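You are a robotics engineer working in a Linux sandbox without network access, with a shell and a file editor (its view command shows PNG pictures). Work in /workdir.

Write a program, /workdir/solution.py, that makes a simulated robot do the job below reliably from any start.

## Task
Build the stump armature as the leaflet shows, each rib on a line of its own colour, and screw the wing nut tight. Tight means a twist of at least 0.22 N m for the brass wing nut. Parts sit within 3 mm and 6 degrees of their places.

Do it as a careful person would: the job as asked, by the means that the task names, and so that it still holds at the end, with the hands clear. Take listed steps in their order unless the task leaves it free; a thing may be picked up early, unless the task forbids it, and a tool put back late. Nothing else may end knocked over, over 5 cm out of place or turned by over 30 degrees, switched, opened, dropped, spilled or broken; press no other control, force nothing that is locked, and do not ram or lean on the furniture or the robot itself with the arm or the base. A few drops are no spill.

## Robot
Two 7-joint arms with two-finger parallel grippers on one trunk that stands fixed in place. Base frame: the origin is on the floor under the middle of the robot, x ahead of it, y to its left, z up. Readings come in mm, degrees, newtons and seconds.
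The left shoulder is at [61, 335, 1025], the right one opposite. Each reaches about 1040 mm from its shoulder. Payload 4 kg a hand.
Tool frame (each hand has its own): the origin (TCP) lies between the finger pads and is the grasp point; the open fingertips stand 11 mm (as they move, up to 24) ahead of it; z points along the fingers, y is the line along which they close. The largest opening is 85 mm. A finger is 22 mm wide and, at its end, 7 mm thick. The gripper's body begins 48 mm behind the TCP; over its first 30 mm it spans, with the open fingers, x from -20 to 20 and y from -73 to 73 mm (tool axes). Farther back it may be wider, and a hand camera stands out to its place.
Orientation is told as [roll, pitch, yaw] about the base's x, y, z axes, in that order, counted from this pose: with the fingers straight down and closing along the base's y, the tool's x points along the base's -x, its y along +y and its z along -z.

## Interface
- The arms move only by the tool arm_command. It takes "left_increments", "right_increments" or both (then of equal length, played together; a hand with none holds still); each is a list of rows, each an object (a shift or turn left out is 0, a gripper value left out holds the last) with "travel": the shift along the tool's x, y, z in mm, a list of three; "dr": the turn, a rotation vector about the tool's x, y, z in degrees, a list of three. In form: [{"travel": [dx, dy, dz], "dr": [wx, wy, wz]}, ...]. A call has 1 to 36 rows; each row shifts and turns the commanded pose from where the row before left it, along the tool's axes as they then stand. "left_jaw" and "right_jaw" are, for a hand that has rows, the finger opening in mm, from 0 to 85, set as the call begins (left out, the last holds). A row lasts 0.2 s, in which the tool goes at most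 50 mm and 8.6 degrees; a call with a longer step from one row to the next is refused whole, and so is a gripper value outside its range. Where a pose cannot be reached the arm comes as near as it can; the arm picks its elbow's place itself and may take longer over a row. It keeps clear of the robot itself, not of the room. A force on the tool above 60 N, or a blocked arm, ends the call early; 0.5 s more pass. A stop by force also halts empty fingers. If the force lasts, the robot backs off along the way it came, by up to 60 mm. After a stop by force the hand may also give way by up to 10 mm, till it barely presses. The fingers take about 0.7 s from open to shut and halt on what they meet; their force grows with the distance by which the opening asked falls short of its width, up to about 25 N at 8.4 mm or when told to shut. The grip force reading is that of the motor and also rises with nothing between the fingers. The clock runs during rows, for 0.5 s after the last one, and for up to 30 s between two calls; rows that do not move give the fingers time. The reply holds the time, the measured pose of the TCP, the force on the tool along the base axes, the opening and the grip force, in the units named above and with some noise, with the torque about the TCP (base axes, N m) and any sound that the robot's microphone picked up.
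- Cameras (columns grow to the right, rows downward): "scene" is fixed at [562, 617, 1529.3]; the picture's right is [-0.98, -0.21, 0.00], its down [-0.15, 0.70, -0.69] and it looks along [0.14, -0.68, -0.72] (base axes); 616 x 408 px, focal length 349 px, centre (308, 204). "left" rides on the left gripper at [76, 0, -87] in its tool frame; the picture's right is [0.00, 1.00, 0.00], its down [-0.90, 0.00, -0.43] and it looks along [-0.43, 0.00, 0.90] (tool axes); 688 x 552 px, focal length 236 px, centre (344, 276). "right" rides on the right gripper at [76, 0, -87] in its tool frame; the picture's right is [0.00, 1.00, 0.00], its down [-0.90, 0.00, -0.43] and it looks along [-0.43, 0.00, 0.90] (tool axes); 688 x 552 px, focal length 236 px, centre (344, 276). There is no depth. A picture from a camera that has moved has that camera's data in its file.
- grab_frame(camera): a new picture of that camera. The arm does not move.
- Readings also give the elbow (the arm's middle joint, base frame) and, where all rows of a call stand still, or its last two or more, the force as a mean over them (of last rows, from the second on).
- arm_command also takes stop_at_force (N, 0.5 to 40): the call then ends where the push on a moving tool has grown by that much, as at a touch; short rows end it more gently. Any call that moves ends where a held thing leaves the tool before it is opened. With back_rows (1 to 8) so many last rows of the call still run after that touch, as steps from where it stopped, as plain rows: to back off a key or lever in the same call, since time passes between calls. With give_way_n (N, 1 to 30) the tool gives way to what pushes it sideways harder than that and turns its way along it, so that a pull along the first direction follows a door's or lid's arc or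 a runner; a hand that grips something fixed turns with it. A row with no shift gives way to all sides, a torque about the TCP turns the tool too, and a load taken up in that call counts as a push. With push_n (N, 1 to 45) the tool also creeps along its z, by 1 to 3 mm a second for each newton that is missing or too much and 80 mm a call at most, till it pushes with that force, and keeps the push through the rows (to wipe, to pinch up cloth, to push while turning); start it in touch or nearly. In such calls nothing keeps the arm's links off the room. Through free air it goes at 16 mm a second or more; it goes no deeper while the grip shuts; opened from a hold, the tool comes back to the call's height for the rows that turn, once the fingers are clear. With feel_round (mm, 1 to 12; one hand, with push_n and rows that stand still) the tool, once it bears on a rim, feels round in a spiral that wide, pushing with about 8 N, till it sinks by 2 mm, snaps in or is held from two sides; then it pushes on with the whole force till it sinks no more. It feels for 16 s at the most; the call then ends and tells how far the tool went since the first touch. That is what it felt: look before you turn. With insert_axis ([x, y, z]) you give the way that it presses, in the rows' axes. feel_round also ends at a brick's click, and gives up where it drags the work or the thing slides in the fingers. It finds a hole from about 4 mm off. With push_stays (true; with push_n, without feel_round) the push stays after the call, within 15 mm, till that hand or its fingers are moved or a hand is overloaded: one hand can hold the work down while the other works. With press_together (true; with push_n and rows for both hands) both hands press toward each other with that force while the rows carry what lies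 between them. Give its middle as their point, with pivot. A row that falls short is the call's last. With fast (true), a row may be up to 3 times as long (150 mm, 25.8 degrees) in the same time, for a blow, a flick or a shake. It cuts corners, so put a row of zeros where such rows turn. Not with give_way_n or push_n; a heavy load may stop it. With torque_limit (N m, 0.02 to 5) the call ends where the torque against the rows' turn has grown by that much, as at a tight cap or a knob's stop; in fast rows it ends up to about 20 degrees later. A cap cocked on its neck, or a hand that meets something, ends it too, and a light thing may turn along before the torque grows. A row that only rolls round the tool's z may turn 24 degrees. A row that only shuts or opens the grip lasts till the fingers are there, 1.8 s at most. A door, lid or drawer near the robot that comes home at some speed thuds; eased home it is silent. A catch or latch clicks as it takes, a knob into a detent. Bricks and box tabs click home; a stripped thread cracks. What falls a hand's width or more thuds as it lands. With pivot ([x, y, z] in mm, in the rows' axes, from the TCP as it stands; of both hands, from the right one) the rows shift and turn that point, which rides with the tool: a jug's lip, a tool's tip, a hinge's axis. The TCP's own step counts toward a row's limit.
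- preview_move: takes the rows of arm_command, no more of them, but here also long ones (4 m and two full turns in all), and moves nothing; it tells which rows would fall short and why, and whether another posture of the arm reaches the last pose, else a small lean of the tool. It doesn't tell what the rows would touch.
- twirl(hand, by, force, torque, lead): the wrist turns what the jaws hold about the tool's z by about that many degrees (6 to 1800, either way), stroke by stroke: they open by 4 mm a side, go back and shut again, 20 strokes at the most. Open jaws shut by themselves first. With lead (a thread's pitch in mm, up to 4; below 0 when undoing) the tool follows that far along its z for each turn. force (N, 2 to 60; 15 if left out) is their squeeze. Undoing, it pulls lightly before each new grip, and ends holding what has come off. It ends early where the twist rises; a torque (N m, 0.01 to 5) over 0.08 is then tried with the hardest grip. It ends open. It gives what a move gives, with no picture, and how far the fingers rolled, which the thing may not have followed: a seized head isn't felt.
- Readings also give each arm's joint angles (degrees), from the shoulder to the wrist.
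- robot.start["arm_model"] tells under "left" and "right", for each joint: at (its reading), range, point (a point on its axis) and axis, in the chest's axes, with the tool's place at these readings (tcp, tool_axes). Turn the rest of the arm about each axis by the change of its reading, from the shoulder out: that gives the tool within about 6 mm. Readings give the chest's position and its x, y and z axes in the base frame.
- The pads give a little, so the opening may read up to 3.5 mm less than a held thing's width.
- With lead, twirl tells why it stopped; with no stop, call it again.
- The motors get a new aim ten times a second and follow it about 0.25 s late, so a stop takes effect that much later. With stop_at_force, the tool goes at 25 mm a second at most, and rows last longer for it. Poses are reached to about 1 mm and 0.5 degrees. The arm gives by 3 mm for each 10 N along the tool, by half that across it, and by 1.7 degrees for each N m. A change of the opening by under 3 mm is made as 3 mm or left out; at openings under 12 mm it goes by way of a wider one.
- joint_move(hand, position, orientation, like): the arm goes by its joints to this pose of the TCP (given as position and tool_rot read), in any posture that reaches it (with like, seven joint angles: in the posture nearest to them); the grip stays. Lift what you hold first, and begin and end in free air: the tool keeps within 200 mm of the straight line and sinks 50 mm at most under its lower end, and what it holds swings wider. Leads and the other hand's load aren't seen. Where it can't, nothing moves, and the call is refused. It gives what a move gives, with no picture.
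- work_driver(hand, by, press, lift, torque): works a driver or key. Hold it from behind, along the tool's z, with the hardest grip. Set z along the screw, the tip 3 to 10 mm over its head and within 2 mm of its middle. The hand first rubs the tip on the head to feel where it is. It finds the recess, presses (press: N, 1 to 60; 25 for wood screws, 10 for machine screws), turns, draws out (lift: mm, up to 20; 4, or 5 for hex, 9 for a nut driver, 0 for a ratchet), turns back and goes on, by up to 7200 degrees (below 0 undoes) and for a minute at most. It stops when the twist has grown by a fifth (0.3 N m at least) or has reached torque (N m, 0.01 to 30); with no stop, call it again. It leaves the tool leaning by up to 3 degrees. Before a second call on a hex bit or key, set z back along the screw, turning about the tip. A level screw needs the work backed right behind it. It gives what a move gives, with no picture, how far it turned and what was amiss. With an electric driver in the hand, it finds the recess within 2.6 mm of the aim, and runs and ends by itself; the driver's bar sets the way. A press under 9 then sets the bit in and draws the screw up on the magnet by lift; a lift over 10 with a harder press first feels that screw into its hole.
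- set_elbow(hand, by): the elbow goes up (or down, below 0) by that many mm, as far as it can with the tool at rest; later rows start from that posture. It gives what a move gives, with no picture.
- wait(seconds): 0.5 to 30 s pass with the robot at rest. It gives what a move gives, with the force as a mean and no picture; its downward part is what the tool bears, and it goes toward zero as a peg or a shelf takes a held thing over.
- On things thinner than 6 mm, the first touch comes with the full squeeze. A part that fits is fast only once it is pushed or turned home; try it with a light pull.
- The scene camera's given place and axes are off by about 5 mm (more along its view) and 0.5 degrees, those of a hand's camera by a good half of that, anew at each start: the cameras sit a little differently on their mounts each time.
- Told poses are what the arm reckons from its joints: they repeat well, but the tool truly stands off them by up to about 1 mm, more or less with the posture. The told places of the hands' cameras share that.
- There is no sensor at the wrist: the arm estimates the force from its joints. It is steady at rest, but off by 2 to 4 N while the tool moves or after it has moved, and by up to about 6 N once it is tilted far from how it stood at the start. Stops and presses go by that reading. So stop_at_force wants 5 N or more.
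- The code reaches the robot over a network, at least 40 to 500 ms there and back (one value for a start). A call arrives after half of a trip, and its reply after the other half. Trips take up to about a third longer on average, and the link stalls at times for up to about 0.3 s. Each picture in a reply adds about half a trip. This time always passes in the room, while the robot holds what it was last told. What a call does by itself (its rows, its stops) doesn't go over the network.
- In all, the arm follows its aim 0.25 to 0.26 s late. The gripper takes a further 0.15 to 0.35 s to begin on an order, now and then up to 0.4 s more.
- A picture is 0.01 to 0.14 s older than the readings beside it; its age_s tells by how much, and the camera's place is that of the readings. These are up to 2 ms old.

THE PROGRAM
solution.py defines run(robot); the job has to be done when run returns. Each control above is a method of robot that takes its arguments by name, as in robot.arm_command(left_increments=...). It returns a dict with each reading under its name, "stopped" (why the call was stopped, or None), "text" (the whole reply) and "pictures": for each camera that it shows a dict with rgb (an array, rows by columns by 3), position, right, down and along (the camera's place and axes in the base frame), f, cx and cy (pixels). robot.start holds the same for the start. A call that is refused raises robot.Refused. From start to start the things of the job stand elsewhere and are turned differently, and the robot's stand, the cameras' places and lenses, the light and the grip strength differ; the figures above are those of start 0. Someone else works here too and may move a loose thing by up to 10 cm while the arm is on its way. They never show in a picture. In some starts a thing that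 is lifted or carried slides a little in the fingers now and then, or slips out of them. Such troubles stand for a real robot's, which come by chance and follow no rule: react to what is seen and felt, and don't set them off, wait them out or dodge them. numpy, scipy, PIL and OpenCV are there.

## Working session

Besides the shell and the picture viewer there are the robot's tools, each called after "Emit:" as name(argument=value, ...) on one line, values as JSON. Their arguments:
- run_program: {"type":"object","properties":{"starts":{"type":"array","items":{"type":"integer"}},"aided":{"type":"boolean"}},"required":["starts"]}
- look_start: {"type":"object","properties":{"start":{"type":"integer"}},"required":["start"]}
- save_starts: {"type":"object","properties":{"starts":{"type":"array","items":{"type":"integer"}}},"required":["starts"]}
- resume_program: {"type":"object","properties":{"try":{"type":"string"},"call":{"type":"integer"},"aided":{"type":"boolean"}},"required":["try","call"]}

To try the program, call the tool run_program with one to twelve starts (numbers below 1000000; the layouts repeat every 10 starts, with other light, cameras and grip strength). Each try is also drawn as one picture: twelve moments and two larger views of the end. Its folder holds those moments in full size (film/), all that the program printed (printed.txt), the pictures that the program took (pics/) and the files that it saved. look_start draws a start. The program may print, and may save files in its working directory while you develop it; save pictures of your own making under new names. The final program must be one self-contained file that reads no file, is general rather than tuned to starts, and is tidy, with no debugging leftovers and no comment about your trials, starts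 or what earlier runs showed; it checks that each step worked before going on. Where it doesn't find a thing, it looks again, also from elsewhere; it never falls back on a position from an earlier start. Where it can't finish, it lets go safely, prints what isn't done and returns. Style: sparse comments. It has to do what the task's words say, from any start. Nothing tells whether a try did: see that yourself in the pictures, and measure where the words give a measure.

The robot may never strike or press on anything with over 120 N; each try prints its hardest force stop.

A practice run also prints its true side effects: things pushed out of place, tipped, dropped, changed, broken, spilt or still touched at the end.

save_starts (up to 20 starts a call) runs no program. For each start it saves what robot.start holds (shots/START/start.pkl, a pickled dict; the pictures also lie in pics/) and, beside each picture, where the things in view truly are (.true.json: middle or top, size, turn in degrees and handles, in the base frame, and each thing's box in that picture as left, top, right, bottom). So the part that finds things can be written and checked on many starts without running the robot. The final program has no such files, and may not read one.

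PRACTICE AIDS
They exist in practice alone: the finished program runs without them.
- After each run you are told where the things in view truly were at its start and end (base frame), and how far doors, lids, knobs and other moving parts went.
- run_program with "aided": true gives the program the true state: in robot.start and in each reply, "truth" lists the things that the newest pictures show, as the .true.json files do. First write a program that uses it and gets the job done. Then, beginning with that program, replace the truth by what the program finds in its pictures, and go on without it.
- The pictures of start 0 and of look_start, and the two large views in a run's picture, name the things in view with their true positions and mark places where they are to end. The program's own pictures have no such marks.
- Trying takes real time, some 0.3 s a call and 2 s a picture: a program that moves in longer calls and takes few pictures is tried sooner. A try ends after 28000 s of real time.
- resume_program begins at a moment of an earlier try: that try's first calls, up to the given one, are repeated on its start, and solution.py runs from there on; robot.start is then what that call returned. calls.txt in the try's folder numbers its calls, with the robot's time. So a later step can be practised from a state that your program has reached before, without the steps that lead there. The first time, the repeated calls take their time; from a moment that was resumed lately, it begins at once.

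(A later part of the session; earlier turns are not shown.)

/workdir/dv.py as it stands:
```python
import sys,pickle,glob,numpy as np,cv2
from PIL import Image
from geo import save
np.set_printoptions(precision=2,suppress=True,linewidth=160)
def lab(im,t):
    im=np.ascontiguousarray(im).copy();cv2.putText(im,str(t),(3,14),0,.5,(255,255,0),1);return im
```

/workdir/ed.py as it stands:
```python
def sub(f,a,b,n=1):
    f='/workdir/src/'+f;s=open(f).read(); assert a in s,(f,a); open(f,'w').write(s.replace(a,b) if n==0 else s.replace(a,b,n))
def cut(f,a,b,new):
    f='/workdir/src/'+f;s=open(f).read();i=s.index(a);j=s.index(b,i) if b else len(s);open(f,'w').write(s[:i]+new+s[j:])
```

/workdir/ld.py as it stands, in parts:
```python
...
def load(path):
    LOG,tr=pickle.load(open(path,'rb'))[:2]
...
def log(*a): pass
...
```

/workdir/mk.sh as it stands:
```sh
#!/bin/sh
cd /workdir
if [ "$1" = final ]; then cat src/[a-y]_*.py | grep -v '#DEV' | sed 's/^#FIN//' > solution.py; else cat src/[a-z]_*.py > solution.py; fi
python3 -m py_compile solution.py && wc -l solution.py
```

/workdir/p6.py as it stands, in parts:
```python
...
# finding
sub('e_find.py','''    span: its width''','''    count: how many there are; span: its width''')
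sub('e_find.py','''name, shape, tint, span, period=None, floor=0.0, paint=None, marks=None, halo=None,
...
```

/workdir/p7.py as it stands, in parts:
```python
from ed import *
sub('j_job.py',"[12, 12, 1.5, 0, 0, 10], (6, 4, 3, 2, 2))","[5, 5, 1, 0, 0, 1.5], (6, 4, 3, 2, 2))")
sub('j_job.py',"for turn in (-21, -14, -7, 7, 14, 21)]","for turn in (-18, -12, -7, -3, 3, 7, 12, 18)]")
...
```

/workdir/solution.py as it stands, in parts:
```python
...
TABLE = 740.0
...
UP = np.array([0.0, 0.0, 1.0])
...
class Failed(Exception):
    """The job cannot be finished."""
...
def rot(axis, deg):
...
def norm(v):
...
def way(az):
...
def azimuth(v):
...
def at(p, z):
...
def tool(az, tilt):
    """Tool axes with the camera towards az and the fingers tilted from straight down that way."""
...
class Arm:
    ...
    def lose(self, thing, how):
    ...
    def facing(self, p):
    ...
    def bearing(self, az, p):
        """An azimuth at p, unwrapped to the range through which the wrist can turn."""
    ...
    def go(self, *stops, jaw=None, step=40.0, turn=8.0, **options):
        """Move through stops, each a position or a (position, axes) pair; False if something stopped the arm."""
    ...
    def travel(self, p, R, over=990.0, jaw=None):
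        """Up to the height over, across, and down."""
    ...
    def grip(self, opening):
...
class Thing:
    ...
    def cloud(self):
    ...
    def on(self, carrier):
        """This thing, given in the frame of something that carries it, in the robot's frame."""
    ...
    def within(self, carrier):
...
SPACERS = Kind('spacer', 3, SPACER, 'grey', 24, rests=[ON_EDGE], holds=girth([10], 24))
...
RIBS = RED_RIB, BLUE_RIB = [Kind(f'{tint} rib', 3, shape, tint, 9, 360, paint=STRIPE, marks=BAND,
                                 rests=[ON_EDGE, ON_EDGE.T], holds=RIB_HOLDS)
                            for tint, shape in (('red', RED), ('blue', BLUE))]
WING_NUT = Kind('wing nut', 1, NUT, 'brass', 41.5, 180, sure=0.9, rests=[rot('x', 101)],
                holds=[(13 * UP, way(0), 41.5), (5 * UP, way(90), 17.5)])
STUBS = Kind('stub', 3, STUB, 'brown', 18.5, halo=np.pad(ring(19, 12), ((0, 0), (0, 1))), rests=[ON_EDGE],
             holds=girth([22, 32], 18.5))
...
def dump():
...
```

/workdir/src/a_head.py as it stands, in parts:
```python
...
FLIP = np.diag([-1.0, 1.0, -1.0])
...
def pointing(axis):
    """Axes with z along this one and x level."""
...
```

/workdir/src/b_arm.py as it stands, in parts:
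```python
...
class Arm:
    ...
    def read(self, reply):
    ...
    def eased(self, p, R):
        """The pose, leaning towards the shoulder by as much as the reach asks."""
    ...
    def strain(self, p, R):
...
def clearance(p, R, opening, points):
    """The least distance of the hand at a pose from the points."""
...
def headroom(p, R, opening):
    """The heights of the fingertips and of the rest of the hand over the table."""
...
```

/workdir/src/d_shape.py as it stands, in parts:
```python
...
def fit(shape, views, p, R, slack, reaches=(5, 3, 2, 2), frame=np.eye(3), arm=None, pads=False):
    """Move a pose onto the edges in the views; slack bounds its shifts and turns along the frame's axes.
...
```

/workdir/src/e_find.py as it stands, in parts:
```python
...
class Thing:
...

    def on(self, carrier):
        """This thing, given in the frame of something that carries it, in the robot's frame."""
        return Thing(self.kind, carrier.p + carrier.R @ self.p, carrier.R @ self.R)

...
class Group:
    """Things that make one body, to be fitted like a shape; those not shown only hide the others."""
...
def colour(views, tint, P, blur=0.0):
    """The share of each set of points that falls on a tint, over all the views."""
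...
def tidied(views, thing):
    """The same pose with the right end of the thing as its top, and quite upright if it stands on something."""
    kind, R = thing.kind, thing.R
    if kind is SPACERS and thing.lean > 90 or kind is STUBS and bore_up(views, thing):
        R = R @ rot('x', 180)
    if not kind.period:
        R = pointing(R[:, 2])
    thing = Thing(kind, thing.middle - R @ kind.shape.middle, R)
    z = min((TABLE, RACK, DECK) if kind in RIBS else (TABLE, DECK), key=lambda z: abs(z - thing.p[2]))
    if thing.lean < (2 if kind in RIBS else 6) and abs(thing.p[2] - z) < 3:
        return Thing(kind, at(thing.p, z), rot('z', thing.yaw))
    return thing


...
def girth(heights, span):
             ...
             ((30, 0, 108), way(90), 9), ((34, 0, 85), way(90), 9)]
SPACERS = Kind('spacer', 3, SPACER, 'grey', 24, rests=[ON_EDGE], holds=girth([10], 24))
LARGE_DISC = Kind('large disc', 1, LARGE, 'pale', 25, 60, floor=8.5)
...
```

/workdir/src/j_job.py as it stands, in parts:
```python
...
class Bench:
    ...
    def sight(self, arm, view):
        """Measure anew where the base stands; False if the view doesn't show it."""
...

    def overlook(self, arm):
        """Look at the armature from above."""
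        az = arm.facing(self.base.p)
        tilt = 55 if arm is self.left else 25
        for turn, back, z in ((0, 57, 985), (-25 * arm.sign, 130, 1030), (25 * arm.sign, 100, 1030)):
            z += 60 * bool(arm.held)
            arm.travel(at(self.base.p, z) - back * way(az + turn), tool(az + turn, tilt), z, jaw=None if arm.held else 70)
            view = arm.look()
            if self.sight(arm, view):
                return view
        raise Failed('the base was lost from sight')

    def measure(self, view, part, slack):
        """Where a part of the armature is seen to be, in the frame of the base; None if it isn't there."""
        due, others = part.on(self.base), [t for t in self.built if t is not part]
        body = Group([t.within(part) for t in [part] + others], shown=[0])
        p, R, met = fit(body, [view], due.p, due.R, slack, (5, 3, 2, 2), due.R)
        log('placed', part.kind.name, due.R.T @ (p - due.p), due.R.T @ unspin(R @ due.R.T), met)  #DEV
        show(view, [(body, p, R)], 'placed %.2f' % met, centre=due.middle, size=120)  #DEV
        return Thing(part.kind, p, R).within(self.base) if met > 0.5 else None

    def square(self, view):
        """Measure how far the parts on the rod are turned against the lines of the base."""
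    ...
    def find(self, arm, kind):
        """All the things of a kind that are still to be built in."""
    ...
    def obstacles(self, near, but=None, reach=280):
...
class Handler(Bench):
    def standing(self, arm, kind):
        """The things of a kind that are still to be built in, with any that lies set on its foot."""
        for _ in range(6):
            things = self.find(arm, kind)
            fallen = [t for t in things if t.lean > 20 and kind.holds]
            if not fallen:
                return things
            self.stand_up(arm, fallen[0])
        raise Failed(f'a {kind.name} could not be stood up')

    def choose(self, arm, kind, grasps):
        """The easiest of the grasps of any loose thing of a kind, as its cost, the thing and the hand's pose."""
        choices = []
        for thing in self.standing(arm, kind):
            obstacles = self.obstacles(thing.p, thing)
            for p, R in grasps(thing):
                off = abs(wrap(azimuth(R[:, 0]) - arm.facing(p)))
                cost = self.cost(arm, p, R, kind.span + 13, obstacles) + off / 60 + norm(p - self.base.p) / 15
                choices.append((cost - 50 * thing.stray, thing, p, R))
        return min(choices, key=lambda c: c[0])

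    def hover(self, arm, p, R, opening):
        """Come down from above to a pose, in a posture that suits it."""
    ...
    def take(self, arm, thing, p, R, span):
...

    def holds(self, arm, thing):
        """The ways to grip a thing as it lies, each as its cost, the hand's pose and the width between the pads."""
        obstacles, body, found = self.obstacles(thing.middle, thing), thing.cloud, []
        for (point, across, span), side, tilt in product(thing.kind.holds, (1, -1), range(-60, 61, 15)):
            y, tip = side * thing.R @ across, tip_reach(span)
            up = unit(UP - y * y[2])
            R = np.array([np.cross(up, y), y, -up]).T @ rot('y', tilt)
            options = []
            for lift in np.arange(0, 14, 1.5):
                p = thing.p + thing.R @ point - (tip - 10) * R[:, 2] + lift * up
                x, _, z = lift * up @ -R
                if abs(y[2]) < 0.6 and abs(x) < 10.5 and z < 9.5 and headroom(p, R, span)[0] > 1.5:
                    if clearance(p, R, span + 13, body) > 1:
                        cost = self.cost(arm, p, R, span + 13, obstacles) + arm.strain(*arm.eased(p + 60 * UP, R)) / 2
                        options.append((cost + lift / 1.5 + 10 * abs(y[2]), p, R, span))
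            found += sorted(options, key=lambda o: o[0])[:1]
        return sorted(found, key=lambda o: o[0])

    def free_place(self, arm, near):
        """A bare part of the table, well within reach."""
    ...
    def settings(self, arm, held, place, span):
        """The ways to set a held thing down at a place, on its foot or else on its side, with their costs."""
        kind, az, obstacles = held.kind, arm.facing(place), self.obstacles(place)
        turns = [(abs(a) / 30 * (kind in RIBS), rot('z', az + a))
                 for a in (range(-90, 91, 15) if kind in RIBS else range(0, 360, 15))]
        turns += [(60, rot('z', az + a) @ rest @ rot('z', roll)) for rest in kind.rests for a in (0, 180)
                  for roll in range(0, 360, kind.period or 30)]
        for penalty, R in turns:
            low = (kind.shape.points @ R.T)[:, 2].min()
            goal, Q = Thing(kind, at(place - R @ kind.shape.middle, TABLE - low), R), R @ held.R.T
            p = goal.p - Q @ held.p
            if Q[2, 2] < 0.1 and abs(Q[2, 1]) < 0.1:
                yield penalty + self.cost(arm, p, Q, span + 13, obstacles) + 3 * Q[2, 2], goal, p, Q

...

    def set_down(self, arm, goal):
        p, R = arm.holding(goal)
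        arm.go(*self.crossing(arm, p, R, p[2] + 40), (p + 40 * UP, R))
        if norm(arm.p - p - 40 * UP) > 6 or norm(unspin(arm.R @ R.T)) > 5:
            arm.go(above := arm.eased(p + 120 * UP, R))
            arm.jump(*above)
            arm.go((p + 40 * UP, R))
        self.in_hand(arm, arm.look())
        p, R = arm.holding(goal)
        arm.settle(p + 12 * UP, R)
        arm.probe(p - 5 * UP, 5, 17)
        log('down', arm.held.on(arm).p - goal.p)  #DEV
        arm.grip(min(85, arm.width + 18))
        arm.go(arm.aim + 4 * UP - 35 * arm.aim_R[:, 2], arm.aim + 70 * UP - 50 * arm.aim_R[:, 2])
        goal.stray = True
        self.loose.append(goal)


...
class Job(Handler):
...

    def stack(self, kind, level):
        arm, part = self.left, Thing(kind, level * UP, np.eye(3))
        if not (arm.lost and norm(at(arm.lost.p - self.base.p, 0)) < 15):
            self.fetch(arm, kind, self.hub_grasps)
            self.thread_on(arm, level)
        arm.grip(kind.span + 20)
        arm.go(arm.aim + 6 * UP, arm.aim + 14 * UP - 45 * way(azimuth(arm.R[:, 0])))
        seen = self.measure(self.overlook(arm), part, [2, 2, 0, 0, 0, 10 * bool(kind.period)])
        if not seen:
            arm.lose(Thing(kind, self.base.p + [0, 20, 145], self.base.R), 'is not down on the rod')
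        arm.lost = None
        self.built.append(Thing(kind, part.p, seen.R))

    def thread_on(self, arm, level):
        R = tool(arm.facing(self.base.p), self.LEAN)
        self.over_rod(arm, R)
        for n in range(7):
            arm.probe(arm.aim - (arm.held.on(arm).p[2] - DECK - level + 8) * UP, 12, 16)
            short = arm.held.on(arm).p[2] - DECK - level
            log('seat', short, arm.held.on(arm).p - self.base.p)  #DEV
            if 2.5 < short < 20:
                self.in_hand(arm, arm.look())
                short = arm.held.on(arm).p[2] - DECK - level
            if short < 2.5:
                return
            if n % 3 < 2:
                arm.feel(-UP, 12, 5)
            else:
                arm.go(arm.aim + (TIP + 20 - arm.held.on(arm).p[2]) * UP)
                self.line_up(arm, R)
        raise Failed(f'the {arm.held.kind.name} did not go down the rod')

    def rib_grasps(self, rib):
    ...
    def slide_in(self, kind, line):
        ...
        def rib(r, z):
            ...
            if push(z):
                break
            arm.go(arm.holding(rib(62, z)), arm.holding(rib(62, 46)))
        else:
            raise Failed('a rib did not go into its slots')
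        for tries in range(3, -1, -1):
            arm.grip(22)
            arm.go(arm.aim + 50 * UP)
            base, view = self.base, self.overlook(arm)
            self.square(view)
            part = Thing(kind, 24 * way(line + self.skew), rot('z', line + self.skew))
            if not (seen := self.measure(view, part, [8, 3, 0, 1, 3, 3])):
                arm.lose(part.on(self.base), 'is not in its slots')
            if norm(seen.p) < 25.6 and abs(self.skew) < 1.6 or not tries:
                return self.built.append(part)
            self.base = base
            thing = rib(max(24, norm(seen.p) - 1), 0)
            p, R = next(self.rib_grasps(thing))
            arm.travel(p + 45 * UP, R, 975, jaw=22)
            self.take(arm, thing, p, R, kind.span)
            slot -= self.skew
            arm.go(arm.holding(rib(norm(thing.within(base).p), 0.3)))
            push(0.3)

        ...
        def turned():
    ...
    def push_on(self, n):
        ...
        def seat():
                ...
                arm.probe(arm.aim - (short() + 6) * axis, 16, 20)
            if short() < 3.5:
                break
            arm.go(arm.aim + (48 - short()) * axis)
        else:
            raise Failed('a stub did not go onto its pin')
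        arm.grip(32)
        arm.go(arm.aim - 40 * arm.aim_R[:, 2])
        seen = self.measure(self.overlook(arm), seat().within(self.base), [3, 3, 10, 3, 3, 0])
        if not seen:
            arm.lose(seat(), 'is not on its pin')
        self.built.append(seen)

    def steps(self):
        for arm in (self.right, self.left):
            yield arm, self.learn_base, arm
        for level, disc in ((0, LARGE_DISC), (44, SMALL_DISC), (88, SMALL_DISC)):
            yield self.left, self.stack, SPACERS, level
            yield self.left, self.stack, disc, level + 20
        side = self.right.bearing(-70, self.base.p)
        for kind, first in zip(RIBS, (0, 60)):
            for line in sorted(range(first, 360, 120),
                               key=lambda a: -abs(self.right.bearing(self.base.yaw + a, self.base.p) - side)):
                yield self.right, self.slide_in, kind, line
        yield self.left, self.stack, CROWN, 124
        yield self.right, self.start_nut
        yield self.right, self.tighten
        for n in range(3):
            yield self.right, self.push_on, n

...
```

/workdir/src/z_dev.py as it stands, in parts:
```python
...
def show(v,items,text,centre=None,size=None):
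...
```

```bash
cd /workdir; cat > p8.py <<'E'
from ed import *
cut('j_job.py',"    def overlook(self, arm):","    def measure(self, view, part, slack):",'''    def overlooks(self, arm):
        """Views of the armature from above."""
        az = arm.facing(self.base.p)
        tilt = 55 if arm is self.left else 25
        for turn, back, z in ((0, 57, 985), (-25 * arm.sign, 130, 1030), (25 * arm.sign, 100, 1030)):
            z += 60 * bool(arm.held)
            arm.travel(at(self.base.p, z) - back * way(az + turn), tool(az + turn, tilt), z,
                       jaw=None if arm.held else 70)
            view = arm.look()
            if self.sight(arm, view):
                yield view

    def overlook(self, arm):
        if not (view := next(self.overlooks(arm), None)):
            raise Failed('the base was lost from sight')
        return view

    def inspect(self, arm, part, slack):
        """Where a part that was just built in is seen to be, and the view that shows it."""
        for view in self.overlooks(arm):
            if seen := self.measure(view, part, slack):
                return seen, view
        arm.lose(part.on(self.base), 'is not in its place')

''')
cut('j_job.py',"    def stack(self, kind, level):","    def thread_on(self, arm, level):",'''    def stack(self, kind, level, fell_on_rod=False):
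        arm, part = self.left, Thing(kind, level * UP, np.eye(3))
        self.fetch(arm, kind, self.hub_grasps)
        try:
            self.thread_on(arm, level)
        except Again:
            if norm(at(arm.lost.p - self.base.p, 0)) > 15:
                raise
        arm.grip(kind.span + 20)
        arm.go(arm.aim + 6 * UP, arm.aim + 14 * UP - 45 * way(azimuth(arm.R[:, 0])))
        seen, _ = self.inspect(arm, part, [2, 2, 0, 0, 0, 10 * bool(kind.period)])
        arm.lost = None
        self.built.append(Thing(kind, part.p, seen.R))

'''.replace(", fell_on_rod=False",""))
cut('j_job.py',"            base, view = self.base, self.overlook(arm)","            p, R = next(self.rib_grasps(thing))",'''            aimed = self.base
            seen, view = self.inspect(arm, rib(24, 0).within(aimed), [8, 3, 0, 1, 3, 3])
            self.square(view)
            if norm(seen.p) < 25.6 and abs(self.skew) < 1.6 or not tries:
                return self.built.append(Thing(kind, 24 * way(line + self.skew), rot('z', line + self.skew)))
            self.base = aimed
            thing = rib(max(24, norm(seen.p) - 1), 0)
''')
sub('j_job.py',"thing.within(base).p","thing.within(aimed).p")
cut('j_job.py',"        seen = self.measure(self.overlook(arm), seat()","    def steps(self):",'''        self.built.append(self.inspect(arm, seat().within(self.base), [3, 3, 10, 3, 3, 0])[0])

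''')
E
python3 p8.py; cat > exp3.py <<'E'

import random
_play=Arm.play;DROP=[None];TR=[[]];PDROP={'spacer':.3,'large disc':.2,'small disc':.2,'cap':.3,'red rib':.4,'blue rib':.4,'wing nut':.7,'stub':.4}
def play(self,poses,jaw=None,**o):
    if DROP[0] is not None and self.held and len(poses)>3 and not o:
        k=min(DROP[0],len(poses)-2);DROP[0]=None
        _play(self,poses[:k-1]);h=self.held;self.held=None
        _play(self,poses[k-1:k+2],self.width+14);log('DROP',h.kind.name,k,h.on(self).p)
        self.held=h;_play(self,[(self.aim,self.aim_R)],0)
    return _play(self,poses,jaw,**o)
Arm.play=play
_look=Arm.look
def look(self):
    class P:
        def __init__(s,r): s.r=r
        def grab_frame(s,**k):
            r=s.r.grab_frame(**k);TR.append(r.get('truth',[]));return r
    r=self.robot;self.robot=P(r)
    try: return _look(self)
    finally: self.robot=r
Arm.look=look
_fetch=Job.fetch;DONE=set()
def fetch(self,arm,kind,grasps):
    _fetch(self,arm,kind,grasps)
    if len(self.built) not in DONE:
        DONE.add(len(self.built))
        if random.random()<PDROP[kind.name]: DROP[0]=random.randint(4,15)
Job.fetch=fetch
_hunt=Job.hunt
def hunt(self,arm,kind,lost):
    t=None
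    try: t=_hunt(self,arm,kind,lost);return t
    finally:
        key={'cap':'crown'}.get(kind.name,kind.name.split()[0])
        c=[x for T in TR[-3:] for x in T if key in x['name']]
        log('HUNTED',kind.name,t and t.middle,t and t.lean,'truth',sorted({tuple(x['centre']) for x in c},key=lambda p:norm(np.array(p)-t.middle) if t else 0)[:1 if t else 4])
        pickle.dump(TR,open('truths.pkl','wb'))
Job.hunt=hunt
E
./mk.sh; cat exp3.py >> solution.py; python3 -m py_compile solution.py
cat > t25.py <<'E'
from ld import *
import time,sys
class RB:
    class Refused(Exception): pass
    start=pickle.load(open(sorted(glob.glob('shots/*/start.pkl'))[0],'rb'))
K={k.name:k for k in [*globals().values()] if isinstance(k,Kind)}
up=lambda t:Thing(K[t[0]],t[1],t[2])
S=pickle.load(open('runs/019_start33/states.pkl','rb'))
rng=np.random.default_rng(int(sys.argv[1]))
J=Job(RB)
def plan(arm,thing,place):
    plans=[];H=J.holds(arm,thing)
    for cost,p,R,span in H[:30]:
        for more,goal,q,Q in J.settings(arm,thing.within(Thing(None,p,R)),place,span):
            turn=arm.bearing(azimuth(Q[:,1])+90,q)-arm.bearing(azimuth(R[:,1])+90,p)
            plans.append((cost+more+abs(turn)/60,cost,more,p,R,span,goal,Q))
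    return len(H),min(plans,key=lambda x:x[0],default=None)
for kind,n,arm,area in ((RED_RIB,8,J.right,(560,860,-560,-230)),(BLUE_RIB,12,J.right,(560,860,-560,-230)),(WING_NUT,15,J.right,(520,720,-520,-230)),(STUBS,17,J.right,(520,720,-480,-230)),(SPACERS,2,J.left,(600,850,50,400))):
    st=S[n];J.base=up(st['base']);J.slots=[up(t) for t in st['slots']];J.built=[up(t) for t in st['built']];J.loose=[up(t) for t in st['loose']]
    J.loose.remove(next(t for t in J.loose if t.kind is kind))
    for i in range(7):
        while True:
            R=rot('z',rng.uniform(0,360))@kind.rests[rng.integers(len(kind.rests))]
            c=np.array([rng.uniform(*area[:2]),rng.uniform(*area[2:]),0])
            t=Thing(kind,at(c-R@kind.shape.middle,TABLE-(kind.shape.points@R.T)[:,2].min()),R)
            ob=J.obstacles(t.middle)
            d=cKDTree(ob[:,:2]).query(t.cloud[:,:2])[0].min()
            if d>4: break
        t0=time.time();nh,pl=plan(arm,t,np.array([595,(-500 if kind in RIBS else -330) if arm is J.right else 400,740.]))
        print(kind.name,np.round(t.middle),'az',round(azimuth(R[:,2])),'gap %d'%d,'holds',nh,pl and ('cost %.0f=%.0f+%.0f span %d z %.2f -> lean %d zQ %.2f'%(*pl[:3],pl[5],pl[4][2,2],pl[6].lean,pl[7][2,2])),'%.1fs'%(time.time()-t0))
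E
python3 t25.py 0
```

```text
1571 solution.py
red rib [ 572. -555.  744.] az -41 gap 46 holds 19 cost 8=5+1 span 45 z -1.00 -> lean 0 zQ -0.00 0.4s
red rib [ 859. -236.  744.] az -132 gap 28 holds 19 cost 119=118+-2 span 45 z -0.50 -> lean 0 zQ -0.87 0.4s
red rib [ 580. -282.  744.] az -116 gap 7 holds 19 cost 116=114+2 span 47 z -1.00 -> lean 0 zQ -0.00 0.4s
red rib [ 578. -434.  744.] az 41 gap 11 holds 19 cost 7=5+1 span 45 z -1.00 -> lean 0 zQ -0.00 0.4s
red rib [ 848. -255.  744.] az -158 gap 14 holds 19 cost 119=120+-2 span 45 z -0.50 -> lean 0 zQ -0.87 0.4s
red rib [ 853. -365.  744.] az 92 gap 10 holds 19 cost 1116=1114+2 span 47 z -1.00 -> lean 0 zQ -0.00 0.6s
red rib [ 582. -537.  744.] az 136 gap 37 holds 19 cost 8=5+2 span 47 z -1.00 -> lean 0 zQ -0.00 0.6s
blue rib [ 855. -282.  744.] az 163 gap 21 holds 19 cost 12=12+-2 span 45 z -0.71 -> lean 0 zQ -0.71 0.4s
blue rib [ 854. -239.  744.] az -117 gap 22 holds 19 cost 10=9+-2 span 45 z -0.71 -> lean 0 zQ -0.71 0.4s
blue rib [ 860. -304.  744.] az -96 gap 21 holds 19 cost 1009=1005+1 span 47 z -1.00 -> lean 0 zQ -0.00 0.4s
blue rib [ 583. -384.  744.] az 134 gap 5 holds 19 cost 117=114+2 span 47 z -1.00 -> lean 0 zQ -0.00 0.4s
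blue rib [ 583. -557.  744.] az 50 gap 22 holds 19 cost 6=5+1 span 45 z -1.00 -> lean 0 zQ -0.00 0.4s
blue rib [ 580. -551.  744.] az 72 gap 28 holds 19 cost 7=5+2 span 47 z -1.00 -> lean 0 zQ -0.00 0.4s
blue rib [ 855. -419.  744.] az -113 gap 18 holds 19 cost 1009=1005+1 span 45 z -1.00 -> lean 0 zQ -0.00 0.4s
wing nut [ 523. -312.  747.] az -149 gap 37 holds 18 cost 73=10+61 span 41 z -0.87 -> lean 101 zQ -0.87 0.9s
wing nut [ 620. -462.  747.] az 53 gap 49 holds 18 cost 69=7+61 span 41 z -0.87 -> lean 101 zQ -0.87 0.8s
wing nut [ 560. -357.  747.] az -115 gap 7 holds 18 cost 72=8+61 span 41 z -0.87 -> lean 101 zQ -0.87 0.9s
wing nut [ 702. -247.  747.] az 168 gap 29 holds 18 cost 73=10+61 span 41 z -0.87 -> lean 101 zQ -0.87 0.9s
wing nut [ 544. -484.  747.] az -161 gap 111 holds 18 cost 70=7+61 span 41 z -0.87 -> lean 101 zQ -0.87 0.9s
wing nut [ 574. -408.  747.] az 132 gap 43 holds 18 cost 73=11+61 span 41 z -0.87 -> lean 101 zQ -0.87 0.9s
wing nut [ 672. -272.  747.] az -27 gap 17 holds 18 cost 171=4+166 span 41 z -1.00 -> lean 101 zQ -1.00 0.9s
stub [ 613. -297.  749.] az -166 gap 17 holds 36 cost 120=121+-1 span 18 z -0.50 -> lean 0 zQ -0.87 2.3s
stub [ 603. -434.  749.] az -94 gap 27 holds 36 cost 6=6+-1 span 18 z -0.50 -> lean 0 zQ -0.87 2.1s
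stub [ 560. -471.  749.] az 143 gap 93 holds 36 cost 12=11+-1 span 18 z -0.50 -> lean 0 zQ -0.87 2.2s
stub [ 572. -418.  749.] az -145 gap 44 holds 36 cost 11=11+-1 span 18 z -0.50 -> lean 0 zQ -0.87 2.0s
stub [ 671. -269.  749.] az -172 gap 27 holds 36 cost 13=5+5 span 18 z -0.97 -> lean 0 zQ -0.26 2.0s
stub [ 667. -269.  749.] az 27 gap 33 holds 36 cost 9=4+5 span 18 z -0.97 -> lean 0 zQ -0.26 2.1s
stub [ 551. -232.  749.] az 26 gap 20 holds 36 cost 118=113+5 span 18 z -0.97 -> lean 0 zQ -0.26 2.2s
spacer [672. 335. 752.] az -119 gap 16 holds 22 cost 58=0+57 span 24 z -1.00 -> lean 90 zQ -1.00 1.0s
spacer [828. 321. 752.] az -58 gap 14 holds 22 cost 64=5+58 span 24 z -0.71 -> lean 90 zQ -0.71 0.9s
spacer [694. 379. 752.] az 7 gap 59 holds 22 cost 58=0+57 span 24 z -1.00 -> lean 90 zQ -1.00 0.8s
spacer [708. 154. 752.] az 37 gap 17 holds 22 cost 58=0+57 span 24 z -1.00 -> lean 90 zQ -1.00 1.0s
spacer [779. 180. 752.] az 147 gap 16 holds 22 cost 63=5+57 span 24 z -0.97 -> lean 90 zQ -0.97 0.9s
spacer [702. 204. 752.] az -14 gap 5 holds 22 cost 61=3+57 span 24 z -1.00 -> lean 90 zQ -1.00 0.9s
spacer [772. 316. 752.] az -20 gap 22 holds 22 cost 59=1+57 span 24 z -1.00 -> lean 90 zQ -1.00 0.9s
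```

```bash
cd /workdir; cat > p9.py <<'E'
from ed import *
sub('e_find.py',"holds=girth([10], 24)","holds=girth([12, 17], 24)")
sub('e_find.py',"""    def on(self, carrier):""","""    def turned(self, R):
        \"\"\"The same thing with other axes about the same middle.\"\"\"
        return Thing(self.kind, self.middle - R @ self.kind.shape.middle, R)

    def on(self, carrier):""")
sub('e_find.py',"""    if not kind.period:
        R = pointing(R[:, 2])
    thing = Thing(kind, thing.middle - R @ kind.shape.middle, R)
""","""    thing = thing.turned(R if kind.period else pointing(R[:, 2]))
""")
cut('j_job.py',"        for _ in range(6):\n            things = self.find","    def choose(self",'''        for _ in range(6):
            things = self.find(arm, kind)
            fallen = [t for t in things if t.lean > 20 and kind.holds]
            upright = [t for t in things if t not in fallen]
            if not any(self.stand_up(arm, thing, 100 if upright else 250) for thing in fallen):
                if upright:
                    return upright
                break
        raise Failed(f'a fallen {kind.name} could not be stood up')

''')
sub('j_job.py','"""The things of a kind that are still to be built in, with any that lies set on its foot."""','"""The things of a kind that stand ready; one that lies is stood up first, unless it is hemmed in."""')
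cut('j_job.py',"            if Q[2, 2] < 0.1 and abs(Q[2, 1]) < 0.1:","    def set_down(self",'''            if Q[2, 2] < 0.1 and abs(Q[2, 1]) < 0.1 and (fall := max(0, 1.5 - headroom(p, Q, span)[0])) < 6:
                cost = self.cost(arm, p + (fall + 0.1) * UP, Q, span + 13, obstacles)
                yield cost + penalty + 3 * Q[2, 2] + 2 * fall, goal, p, Q

    def stand_up(self, arm, fallen, limit):
        """Set a fallen thing on its foot, or so that this can be done next; False if that is too awkward."""
        kind, plans = fallen.kind, []
        twins = [fallen] + [fallen.turned(fallen.R @ FLIP)] * (kind is SPACERS)
        holds = [(thing, *hold) for thing in twins for hold in self.holds(arm, thing, fallen)[:24] if hold[0] < limit]
        place = holds and self.free_place(arm, fallen.middle)
        for thing, cost, p, R, span in holds:
            for more, goal, q, Q in self.settings(arm, thing.within(Thing(None, p, R)), place, span):
                turn = arm.bearing(azimuth(Q[:, 1]) + 90, q) - arm.bearing(azimuth(R[:, 1]) + 90, p)
                plans.append((cost + more + abs(turn) / 60, thing, p, R, span, goal))
        if not plans:
            return False
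        cost, thing, p, R, span, goal = min(plans, key=lambda plan: plan[0])
        log('stand up', kind.name, thing.middle, thing.lean, 'cost', cost, p, R[:, 2], R[:, 0], 'to', goal.p, goal.yaw, goal.lean)  #DEV
        self.hover(arm, p + 45 * UP, R, span + 13)
        self.loose.remove(fallen)
        view, centred = arm.look(), Thing(kind, -kind.shape.middle, np.eye(3))
        middle, _, met = fit(Group([centred]), [view], thing.middle, thing.R, [2, 2, 0.5, 1, 1, 2], (4, 3, 2))
        log('close', middle - thing.middle, met, colour([view], kind.tint, thing.paint))  #DEV
        show(view, [(kind.shape, thing.p + middle - thing.middle, thing.R)], 'close %.2f' % met)  #DEV
        if met < 0.35:
            arm.lose(thing, 'is not where it was')
        shift = middle - thing.middle
        self.take(arm, Thing(kind, thing.p + shift, thing.R), p + shift, R, span)
        self.set_down(arm, goal)
        return True

''')
sub('j_job.py',"def holds(self, arm, thing):","def holds(self, arm, thing, obstacles):")
sub('j_job.py',"obstacles, body, found = self.obstacles(thing.middle, thing), thing.cloud, []","body, found = thing.cloud, []")
sub('j_job.py',"""        kind, plans = fallen.kind, []
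""","""        kind, obstacles, plans = fallen.kind, self.obstacles(fallen.middle, fallen), []
""")
sub('j_job.py',"        holds = [(thing, *hold) for thing in twins for hold in self.holds(arm, thing, fallen)[:24] if hold[0] < limit]","        holds = [(t, *hold) for t in twins for hold in self.holds(arm, t, obstacles)[:24] if hold[0] < limit]")
sub('j_job.py',"""                x, _, z = lift * up @ -R
                if abs(y[2]) < 0.6 and abs(x) < 10.5 and z < 9.5 and headroom(p, R, span)[0] > 1.5:
                    if clearance(p, R, span + 13, body) > 1:
                        cost = self.cost(arm, p, R, span + 13, obstacles) + arm.strain(*arm.eased(p + 60 * UP, R)) / 2
                        options.append((cost + lift / 1.5 + 10 * abs(y[2]), p, R, span))
""","""                on_pads = abs(lift * up @ R).max() < 10
                if on_pads and abs(y[2]) < 0.6 and headroom(p, R, span)[0] > 1.5 and clearance(p, R, span + 13, body) > 1:
                    cost = self.cost(arm, p, R, span + 13, obstacles) + arm.strain(*arm.eased(p + 60 * UP, R)) / 2
                    options.append((cost + lift / 1.5 + 10 * abs(y[2]), p, R, span))
""")
E
python3 p9.py; python3 - <<'E'
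s=open('/workdir/t25.py').read()
s=s.replace("plans=[];H=J.holds(arm,thing)\n    for cost,p,R,span in H[:30]:","plans=[];H=[(t,*h) for t in [thing]+[thing.turned(thing.R@FLIP)]*(thing.kind is SPACERS) for h in J.holds(arm,t,J.obstacles(t.middle))[:24]]\n    for thing,cost,p,R,span in H:")
s=s.replace("for kind,n,arm,area in ((RED_RIB,8,J.right,(560,860,-560,-230)),(BLUE_RIB,12,J.right,(560,860,-560,-230)),","for kind,n,arm,area in (")
s=s.replace("zQ %.2f'%(*pl[:3],pl[5],pl[4][2,2],pl[6].lean,pl[7][2,2]))","zQ %.2f camz %.1f %.1f'%(*pl[:3],pl[5],pl[4][2,2],pl[6].lean,pl[7][2,2],pl[4][2,0],pl[7][2,0]))").replace("range(7)","range(9 if kind is WING_NUT else 5)")
open('/workdir/t25.py','w').write(s)
E
python3 t25.py 1
```

```text
wing nut [ 582. -397.  747.] az -108 gap 34 holds 18 cost 21=8+10 span 41 z -0.50 -> lean 0 zQ -0.75 camz 0.9 -0.7 0.8s
wing nut [ 547. -403.  747.] az 73 gap 54 holds 18 cost 21=10+11 span 41 z -0.71 -> lean 0 zQ -0.56 camz -0.7 0.8 0.9s
wing nut [ 572. -302.  747.] az -17 gap 4 holds 18 cost 179=116+61 span 41 z -0.87 -> lean 101 zQ -0.87 camz -0.5 -0.5 1.0s
wing nut [ 665. -363.  747.] az -104 gap 4 holds 18 cost 130=117+12 span 41 z -0.50 -> lean 0 zQ -0.75 camz 0.9 -0.7 1.0s
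wing nut [ 552. -239.  747.] az 10 gap 31 holds 18 cost 73=10+61 span 41 z -0.87 -> lean 101 zQ -0.87 camz 0.5 0.5 0.9s
wing nut [ 543. -339.  747.] az 96 gap 7 holds 18 cost 128=117+10 span 41 z -0.50 -> lean 0 zQ -0.75 camz 0.9 -0.7 0.9s
wing nut [ 572. -276.  747.] az 123 gap 31 holds 18 cost 21=9+11 span 41 z -0.71 -> lean 0 zQ -0.56 camz -0.7 0.8 0.9s
wing nut [ 622. -302.  747.] az 93 gap 12 holds 18 cost 128=117+10 span 41 z -0.50 -> lean 0 zQ -0.75 camz 0.9 -0.7 1.0s
wing nut [ 558. -287.  747.] az -167 gap 23 holds 18 cost 32=17+11 span 41 z -0.71 -> lean 0 zQ -0.56 camz -0.7 0.8 0.9s
stub [ 536. -266.  749.] az -21 gap 49 holds 24 cost 10=4+5 span 18 z -0.97 -> lean 0 zQ -0.26 camz -0.3 1.0 1.7s
stub [ 521. -319.  749.] az 9 gap 28 holds 24 cost 10=5+5 span 18 z -0.97 -> lean 0 zQ -0.26 camz -0.3 1.0 1.7s
stub [ 648. -279.  749.] az -13 gap 27 holds 24 cost 10=4+5 span 18 z -0.97 -> lean 0 zQ -0.26 camz -0.3 1.0 1.6s
stub [ 550. -359.  749.] az -103 gap 9 holds 24 cost 6=6+-1 span 18 z -0.50 -> lean 0 zQ -0.87 camz 0.9 -0.5 2.2s
stub [ 655. -250.  749.] az -81 gap 16 holds 24 cost 11=4+5 span 18 z -0.97 -> lean 0 zQ -0.26 camz -0.3 1.0 2.1s
spacer [694. 161. 752.] az -31 gap 8 holds 48 cost 9=11+-2 span 24 z -0.50 -> lean 0 zQ -0.87 camz 0.9 -0.5 2.6s
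spacer [645. 189. 752.] az 159 gap 15 holds 48 cost 4=5+-2 span 24 z -0.71 -> lean 0 zQ -0.71 camz 0.7 -0.7 2.6s
spacer [666. 197. 752.] az -88 gap 28 holds 48 cost 2=4+-2 span 24 z -0.71 -> lean 0 zQ -0.71 camz -0.7 0.7 2.5s
spacer [758. 183. 752.] az -52 gap 10 holds 48 cost 11=10+-1 span 24 z -0.87 -> lean 0 zQ -0.50 camz -0.5 0.9 2.4s
spacer [763. 201. 752.] az 171 gap 11 holds 48 cost 7=8+-2 span 24 z -0.71 -> lean 0 zQ -0.71 camz 0.7 -0.7 2.3s
```

```bash
cd /workdir; ./mk.sh; cat exp3.py >> solution.py; python3 -m py_compile solution.py; cat > names.py <<'E'
"""crude undefined/unused-name check"""
import ast,builtins,sys,symtable
src=open(sys.argv[1] if len(sys.argv)>1 else 'solution.py').read()
top=symtable.symtable(src,'s','exec');G={s.get_name() for s in top.get_symbols() if s.is_assigned() or s.is_imported() or s.is_namespace()}|set(dir(builtins))
used=set()
def walk(t):
    for s in t.get_symbols():
        if s.is_referenced(): used.add(s.get_name())
        if s.is_global() and s.is_referenced() and s.get_name() not in G: print('undefined',s.get_name(),'in',t.get_name())
        if t.get_type()=='function' and s.is_local() and not s.is_referenced() and s.get_name() not in('_','self','.0') and not any(s.get_name() in c.get_frees() for c in t.get_children() if c.get_type()=='function'): print('unused',s.get_name(),'in',t.get_name())
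    for c in t.get_children(): walk(c)
walk(top)
print('unused globals',sorted(G-set(dir(builtins))-used))
T=ast.parse(src);attrs={n.attr for n in ast.walk(T) if isinstance(n,ast.Attribute) and isinstance(n.ctx,ast.Load)}
print('unused methods',[f.name for c in T.body if isinstance(c,ast.ClassDef) for f in c.body if isinstance(f,ast.FunctionDef) and f.name not in attrs and f.name[0]!='_'])
print('unused attrs',{n.attr for n in ast.walk(T) if isinstance(n,ast.Attribute) and isinstance(n.ctx,ast.Store)}-attrs)
E
python3 names.py
```

```text
1586 solution.py
unused sink in roll
unused angle in steep
unused tip in past_hand
unused y in past_hand
unused radius in ring
unused start in ring
unused shape in fit
unused q in fit
unused Q in fit
unused q in misses
unused Q in misses
unused tooth in slotted
unused notch in rib
unused view in refine
unused p in refine
unused R in refine
unused slack in refine
unused frame in refine
unused reaches in refine
unused axis in refine
unused z in spot
unused area in glimpse
unused poses in glimpse
unused yaw in row
unused span in girth
unused parts in square
unused but in obstacles
unused az in settings
unused limit in stand_up
unused obstacles in stand_up
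unused nudged in tighten
unused view in tighten
unused n in give_up
unused name in truth
unused key in hunt
unused globals ['RED_RIB', 'RIB_HOLDS', 'STRIPE', '_time', 'run', 'truth']
unused methods ['hit']
unused attrs set()
```

Emit:
run_program(starts=[41,44,45,46], aided=true)

```text
start 41: the program ran to its end; ended at 684 s after 331 calls; force stops 0; side effects: none; picture: runs/020_start41/film.png
truly, at the start (base frame, mm): armature base middle [655.0, -108.0, 834.0], turned -84.0 degrees; large slotted disc middle [626.0, 96.0, 752.0], turned -92.0 degrees; spacer tube middle [674.0, 215.0, 750.0], turned -106.0 degrees; small slotted disc middle [578.0, 253.0, 752.0], turned -71.0 degrees; spacer tube middle [731.0, 220.0, 750.0], turned -98.0 degrees; small slotted disc middle [770.0, 108.0, 752.0], turned -69.0 degrees; spacer tube middle [618.0, 358.0, 750.0], turned -96.0 degrees; red root rib middle [769.0, -291.0, 811.0], turned -4.0 degrees; blue branch rib middle [756.0, -429.0, 811.0], turned -4.0 degrees; red root rib middle [765.0, -337.0, 811.0], turned -4.0 degrees; blue branch rib middle [752.0, -474.0, 811.0], turned -4.0 degrees; red root rib middle [762.0, -383.0, 811.0], turned -4.0 degrees; blue branch rib middle [749.0, -520.0, 811.0], turned -4.0 degrees; branch stub middle [582.0, -258.0, 762.0], turned -97.0 degrees; branch stub middle [632.0, -302.0, 762.0], turned -120.0 degrees; branch stub middle [662.0, -403.0, 762.0], turned -64.0 degrees
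truly, at the end (base frame, mm): armature base middle [655.0, -108.0, 834.0], turned -84.0 degrees; large slotted disc middle [655.0, -108.0, 796.0], turned -144.0 degrees; small slotted disc middle [655.0, -108.0, 884.0], turned 156.0 degrees; small slotted disc middle [655.0, -108.0, 840.0], turned -144.0 degrees; red root rib middle [596.0, -82.0, 829.0], turned 156.0 degrees; blue branch rib middle [648.0, -49.0, 829.0], turned 96.0 degrees; red root rib middle [706.0, -71.0, 829.0], turned 36.0 degrees; blue branch rib middle [606.0, -144.0, 829.0], turned -144.0 degrees; red root rib middle [662.0, -171.0, 829.0], turned -84.0 degrees; blue branch rib middle [630.0, -238.0, 757.0], turned 56.0 degrees; branch stub middle [578.0, -262.0, 762.0], turned -104.0 degrees; branch stub middle [632.0, -302.0, 762.0], turned -120.0 degrees; branch stub middle [662.0, -403.0, 762.0], turned -64.0 degrees; crown ring middle [842.0, 274.0, 754.0], turned -89.0 degrees; brass wing nut middle [568.0, -405.0, 751.0], turned -52.0 degrees; vent pin middle [651.0, 545.0, 779.0], turned -90.0 degrees
Trying again: the spacer slipped out.
Trying again: the spacer slipped out.
Trying again: the blue rib slipped out.
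Trying again: the blue rib slipped out.
Stopped: a fallen blue rib could not be stood up. Not built in: 1 x cap, 1 x wing nut, 3 x stub, 1 x blue rib.

start 44: the program ran to its end; ended at 1357 s after 626 calls; force stops 5, the hardest at 87 N; side effects: none; picture: runs/020_start44/film.png
truly, at the start (base frame, mm): armature base middle [693.0, -113.0, 834.0], turned -86.0 degrees; large slotted disc middle [575.0, 90.0, 752.0], turned -76.0 degrees; spacer tube middle [745.0, 188.0, 750.0], turned -119.0 degrees; small slotted disc middle [634.0, 242.0, 752.0], turned -47.0 degrees; spacer tube middle [777.0, 265.0, 750.0], turned -82.0 degrees; small slotted disc middle [767.0, 86.0, 752.0], turned -73.0 degrees; spacer tube middle [657.0, 341.0, 750.0], turned -92.0 degrees; red root rib middle [769.0, -278.0, 811.0], turned -7.0 degrees; blue branch rib middle [750.0, -415.0, 811.0], turned -7.0 degrees; red root rib middle [764.0, -324.0, 811.0], turned -7.0 degrees; blue branch rib middle [744.0, -460.0, 811.0], turned -7.0 degrees; red root rib middle [758.0, -369.0, 811.0], turned -7.0 degrees; blue branch rib middle [739.0, -506.0, 811.0], turned -7.0 degrees; branch stub middle [572.0, -281.0, 762.0], turned -123.0 degrees; branch stub middle [520.0, -260.0, 762.0], turned -101.0 degrees; branch stub middle [654.0, -394.0, 762.0], turned -109.0 degrees
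truly, at the end (base frame, mm): armature base middle [694.0, -112.0, 834.0], turned -86.0 degrees; large slotted disc middle [694.0, -112.0, 796.0], turned -147.0 degrees; small slotted disc middle [694.0, -112.0, 884.0], turned -88.0 degrees; small slotted disc middle [694.0, -112.0, 840.0], turned -147.0 degrees; red root rib middle [638.0, -83.0, 829.0], turned 153.0 degrees; blue branch rib middle [691.0, -52.0, 829.0], turned 93.0 degrees; red root rib middle [748.0, -77.0, 829.0], turned 34.0 degrees; blue branch rib middle [643.0, -144.0, 829.0], turned -149.0 degrees; red root rib middle [697.0, -176.0, 829.0], turned -87.0 degrees; blue branch rib middle [747.0, -140.0, 829.0], turned -27.0 degrees; branch stub middle [689.0, -15.0, 843.0], turned 153.0 degrees; branch stub middle [612.0, -163.0, 843.0], turned 162.0 degrees; branch stub middle [780.0, -156.0, 843.0], turned 7.0 degrees; crown ring middle [694.0, -112.0, 903.0], turned -120.0 degrees; brass wing nut middle [694.0, -112.0, 929.0], turned 129.0 degrees; rib rack middle [752.0, -392.0, 751.0], turned -97.0 degrees
Trying again: the spacer slipped out.
Trying again: the large disc is not where it was.
Trying again: the small disc slipped out.
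Trying again: the wing nut slipped out.
Trying again: the stub slipped out.
Trying again: a stub stands on its head.
Trying again: the stub is not where it was.
Trying again: a stub stands on its head.

start 45: the program ran to its end; ended at 1902 s after 774 calls; force stops 5, the hardest at 90 N; side effects: none; picture: runs/020_start45/film.png
truly, at the start (base frame, mm): armature base middle [647.0, -116.0, 834.0], turned -90.0 degrees; large slotted disc middle [577.0, 93.0, 752.0], turned -77.0 degrees; spacer tube middle [842.0, 120.0, 750.0], turned -103.0 degrees; small slotted disc middle [625.0, 244.0, 752.0], turned -65.0 degrees; spacer tube middle [732.0, 201.0, 750.0], turned -104.0 degrees; small slotted disc middle [750.0, 72.0, 752.0], turned -59.0 degrees; spacer tube middle [736.0, 317.0, 750.0], turned -84.0 degrees; red root rib middle [734.0, -302.0, 811.0], turned -1.0 degrees; blue branch rib middle [728.0, -440.0, 811.0], turned -1.0 degrees; red root rib middle [733.0, -348.0, 811.0], turned -1.0 degrees; blue branch rib middle [727.0, -486.0, 811.0], turned -1.0 degrees; red root rib middle [732.0, -394.0, 811.0], turned -1.0 degrees; blue branch rib middle [726.0, -532.0, 811.0], turned -1.0 degrees; branch stub middle [556.0, -296.0, 762.0], turned -76.0 degrees; branch stub middle [635.0, -316.0, 762.0], turned -79.0 degrees; branch stub middle [535.0, -385.0, 762.0], turned -125.0 degrees
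truly, at the end (base frame, mm): armature base middle [650.0, -109.0, 834.0], turned -86.0 degrees; large slotted disc middle [650.0, -109.0, 796.0], turned -145.0 degrees; small slotted disc middle [650.0, -109.0, 884.0], turned -145.0 degrees; small slotted disc middle [650.0, -109.0, 840.0], turned -86.0 degrees; red root rib middle [593.0, -82.0, 829.0], turned 155.0 degrees; blue branch rib middle [645.0, -49.0, 829.0], turned 95.0 degrees; red root rib middle [702.0, -73.0, 829.0], turned 35.0 degrees; blue branch rib middle [601.0, -143.0, 829.0], turned -145.0 degrees; red root rib middle [656.0, -172.0, 829.0], turned -84.0 degrees; blue branch rib middle [704.0, -135.0, 829.0], turned -25.0 degrees; branch stub middle [738.0, -150.0, 843.0], turned 16.0 degrees; branch stub middle [642.0, -12.0, 843.0], turned -44.0 degrees; branch stub middle [571.0, -164.0, 843.0], turned 145.0 degrees; crown ring middle [650.0, -109.0, 903.0], turned -96.0 degrees; brass wing nut middle [650.0, -109.0, 929.0], turned 14.0 degrees; vent pin middle [651.0, 545.0, 779.0], turned -90.0 degrees
Trying again: the large disc slipped out.
Trying again: the spacer slipped out.
Trying again: the small disc slipped out.
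Trying again: the red rib slipped out.
Trying again: the blue rib slipped out.
Trying again: the wing nut slipped out.
Trying again: the stub is not where it was.
Trying again: the stub slipped out.
Trying again: a stub stands on its head.
Trying again: the stub is not where it was.
Trying again: the stub slipped out.
Trying again: the stub is not where it was.
Trying again: a stub stands on its head.
Trying again: the stub is not where it was.
Trying again: the stub was not gripped.
Trying again: the stub was not gripped.

start 46: the program ran to its end; ended at 1027 s after 405 calls; force stops 0; side effects: none; picture: runs/020_start46/film.png
truly, at the start (base frame, mm): armature base middle [636.0, -107.0, 834.0], turned -81.0 degrees; large slotted disc middle [628.0, 97.0, 752.0], turned -94.0 degrees; spacer tube middle [708.0, 202.0, 750.0], turned -122.0 degrees; small slotted disc middle [580.0, 244.0, 752.0], turned -70.0 degrees; spacer tube middle [758.0, 195.0, 750.0], turned -77.0 degrees; small slotted disc middle [768.0, 101.0, 752.0], turned -48.0 degrees; spacer tube middle [707.0, 355.0, 750.0], turned -123.0 degrees; red root rib middle [780.0, -313.0, 811.0], turned -11.0 degrees; blue branch rib middle [751.0, -448.0, 811.0], turned -11.0 degrees; red root rib middle [771.0, -358.0, 811.0], turned -11.0 degrees; blue branch rib middle [743.0, -493.0, 811.0], turned -11.0 degrees; red root rib middle [763.0, -403.0, 811.0], turned -11.0 degrees; blue branch rib middle [734.0, -538.0, 811.0], turned -11.0 degrees; branch stub middle [566.0, -259.0, 762.0], turned -82.0 degrees; branch stub middle [542.0, -318.0, 762.0], turned -79.0 degrees; branch stub middle [606.0, -322.0, 762.0], turned -53.0 degrees
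truly, at the end (base frame, mm): armature base middle [636.0, -107.0, 834.0], turned -81.0 degrees; large slotted disc middle [636.0, -107.0, 796.0], turned -141.0 degrees; small slotted disc middle [636.0, -107.0, 884.0], turned -141.0 degrees; small slotted disc middle [636.0, -107.0, 840.0], turned -81.0 degrees; red root rib middle [577.0, -85.0, 829.0], turned 159.0 degrees; blue branch rib middle [764.0, -457.0, 811.0], turned -11.0 degrees; red root rib middle [669.0, -427.0, 775.0], turned 145.0 degrees; blue branch rib middle [743.0, -494.0, 811.0], turned -10.0 degrees; red root rib middle [685.0, -67.0, 829.0], turned 39.0 degrees; blue branch rib middle [734.0, -539.0, 811.0], turned -10.0 degrees; branch stub middle [566.0, -259.0, 762.0], turned -82.0 degrees; branch stub middle [542.0, -318.0, 762.0], turned -79.0 degrees; branch stub middle [552.0, -336.0, 749.0], turned -78.0 degrees; crown ring middle [942.0, 159.0, 754.0], turned -101.0 degrees; brass wing nut middle [541.0, -414.0, 751.0], turned -48.0 degrees; wooden bridge middle [571.0, 565.0, 750.0], turned -90.0 degrees
Trying again: the spacer slipped out.
Trying again: the spacer slipped out.
Trying again: the red rib slipped out.
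Trying again: the red rib was not gripped.
Trying again: the red rib slipped out.
Trying again: the red rib was not gripped.
Trying again: the red rib slipped out.
Stopped: a red rib is missing. Not built in: 1 x cap, 1 x wing nut, 3 x stub, 1 x red rib, 3 x blue rib.
```

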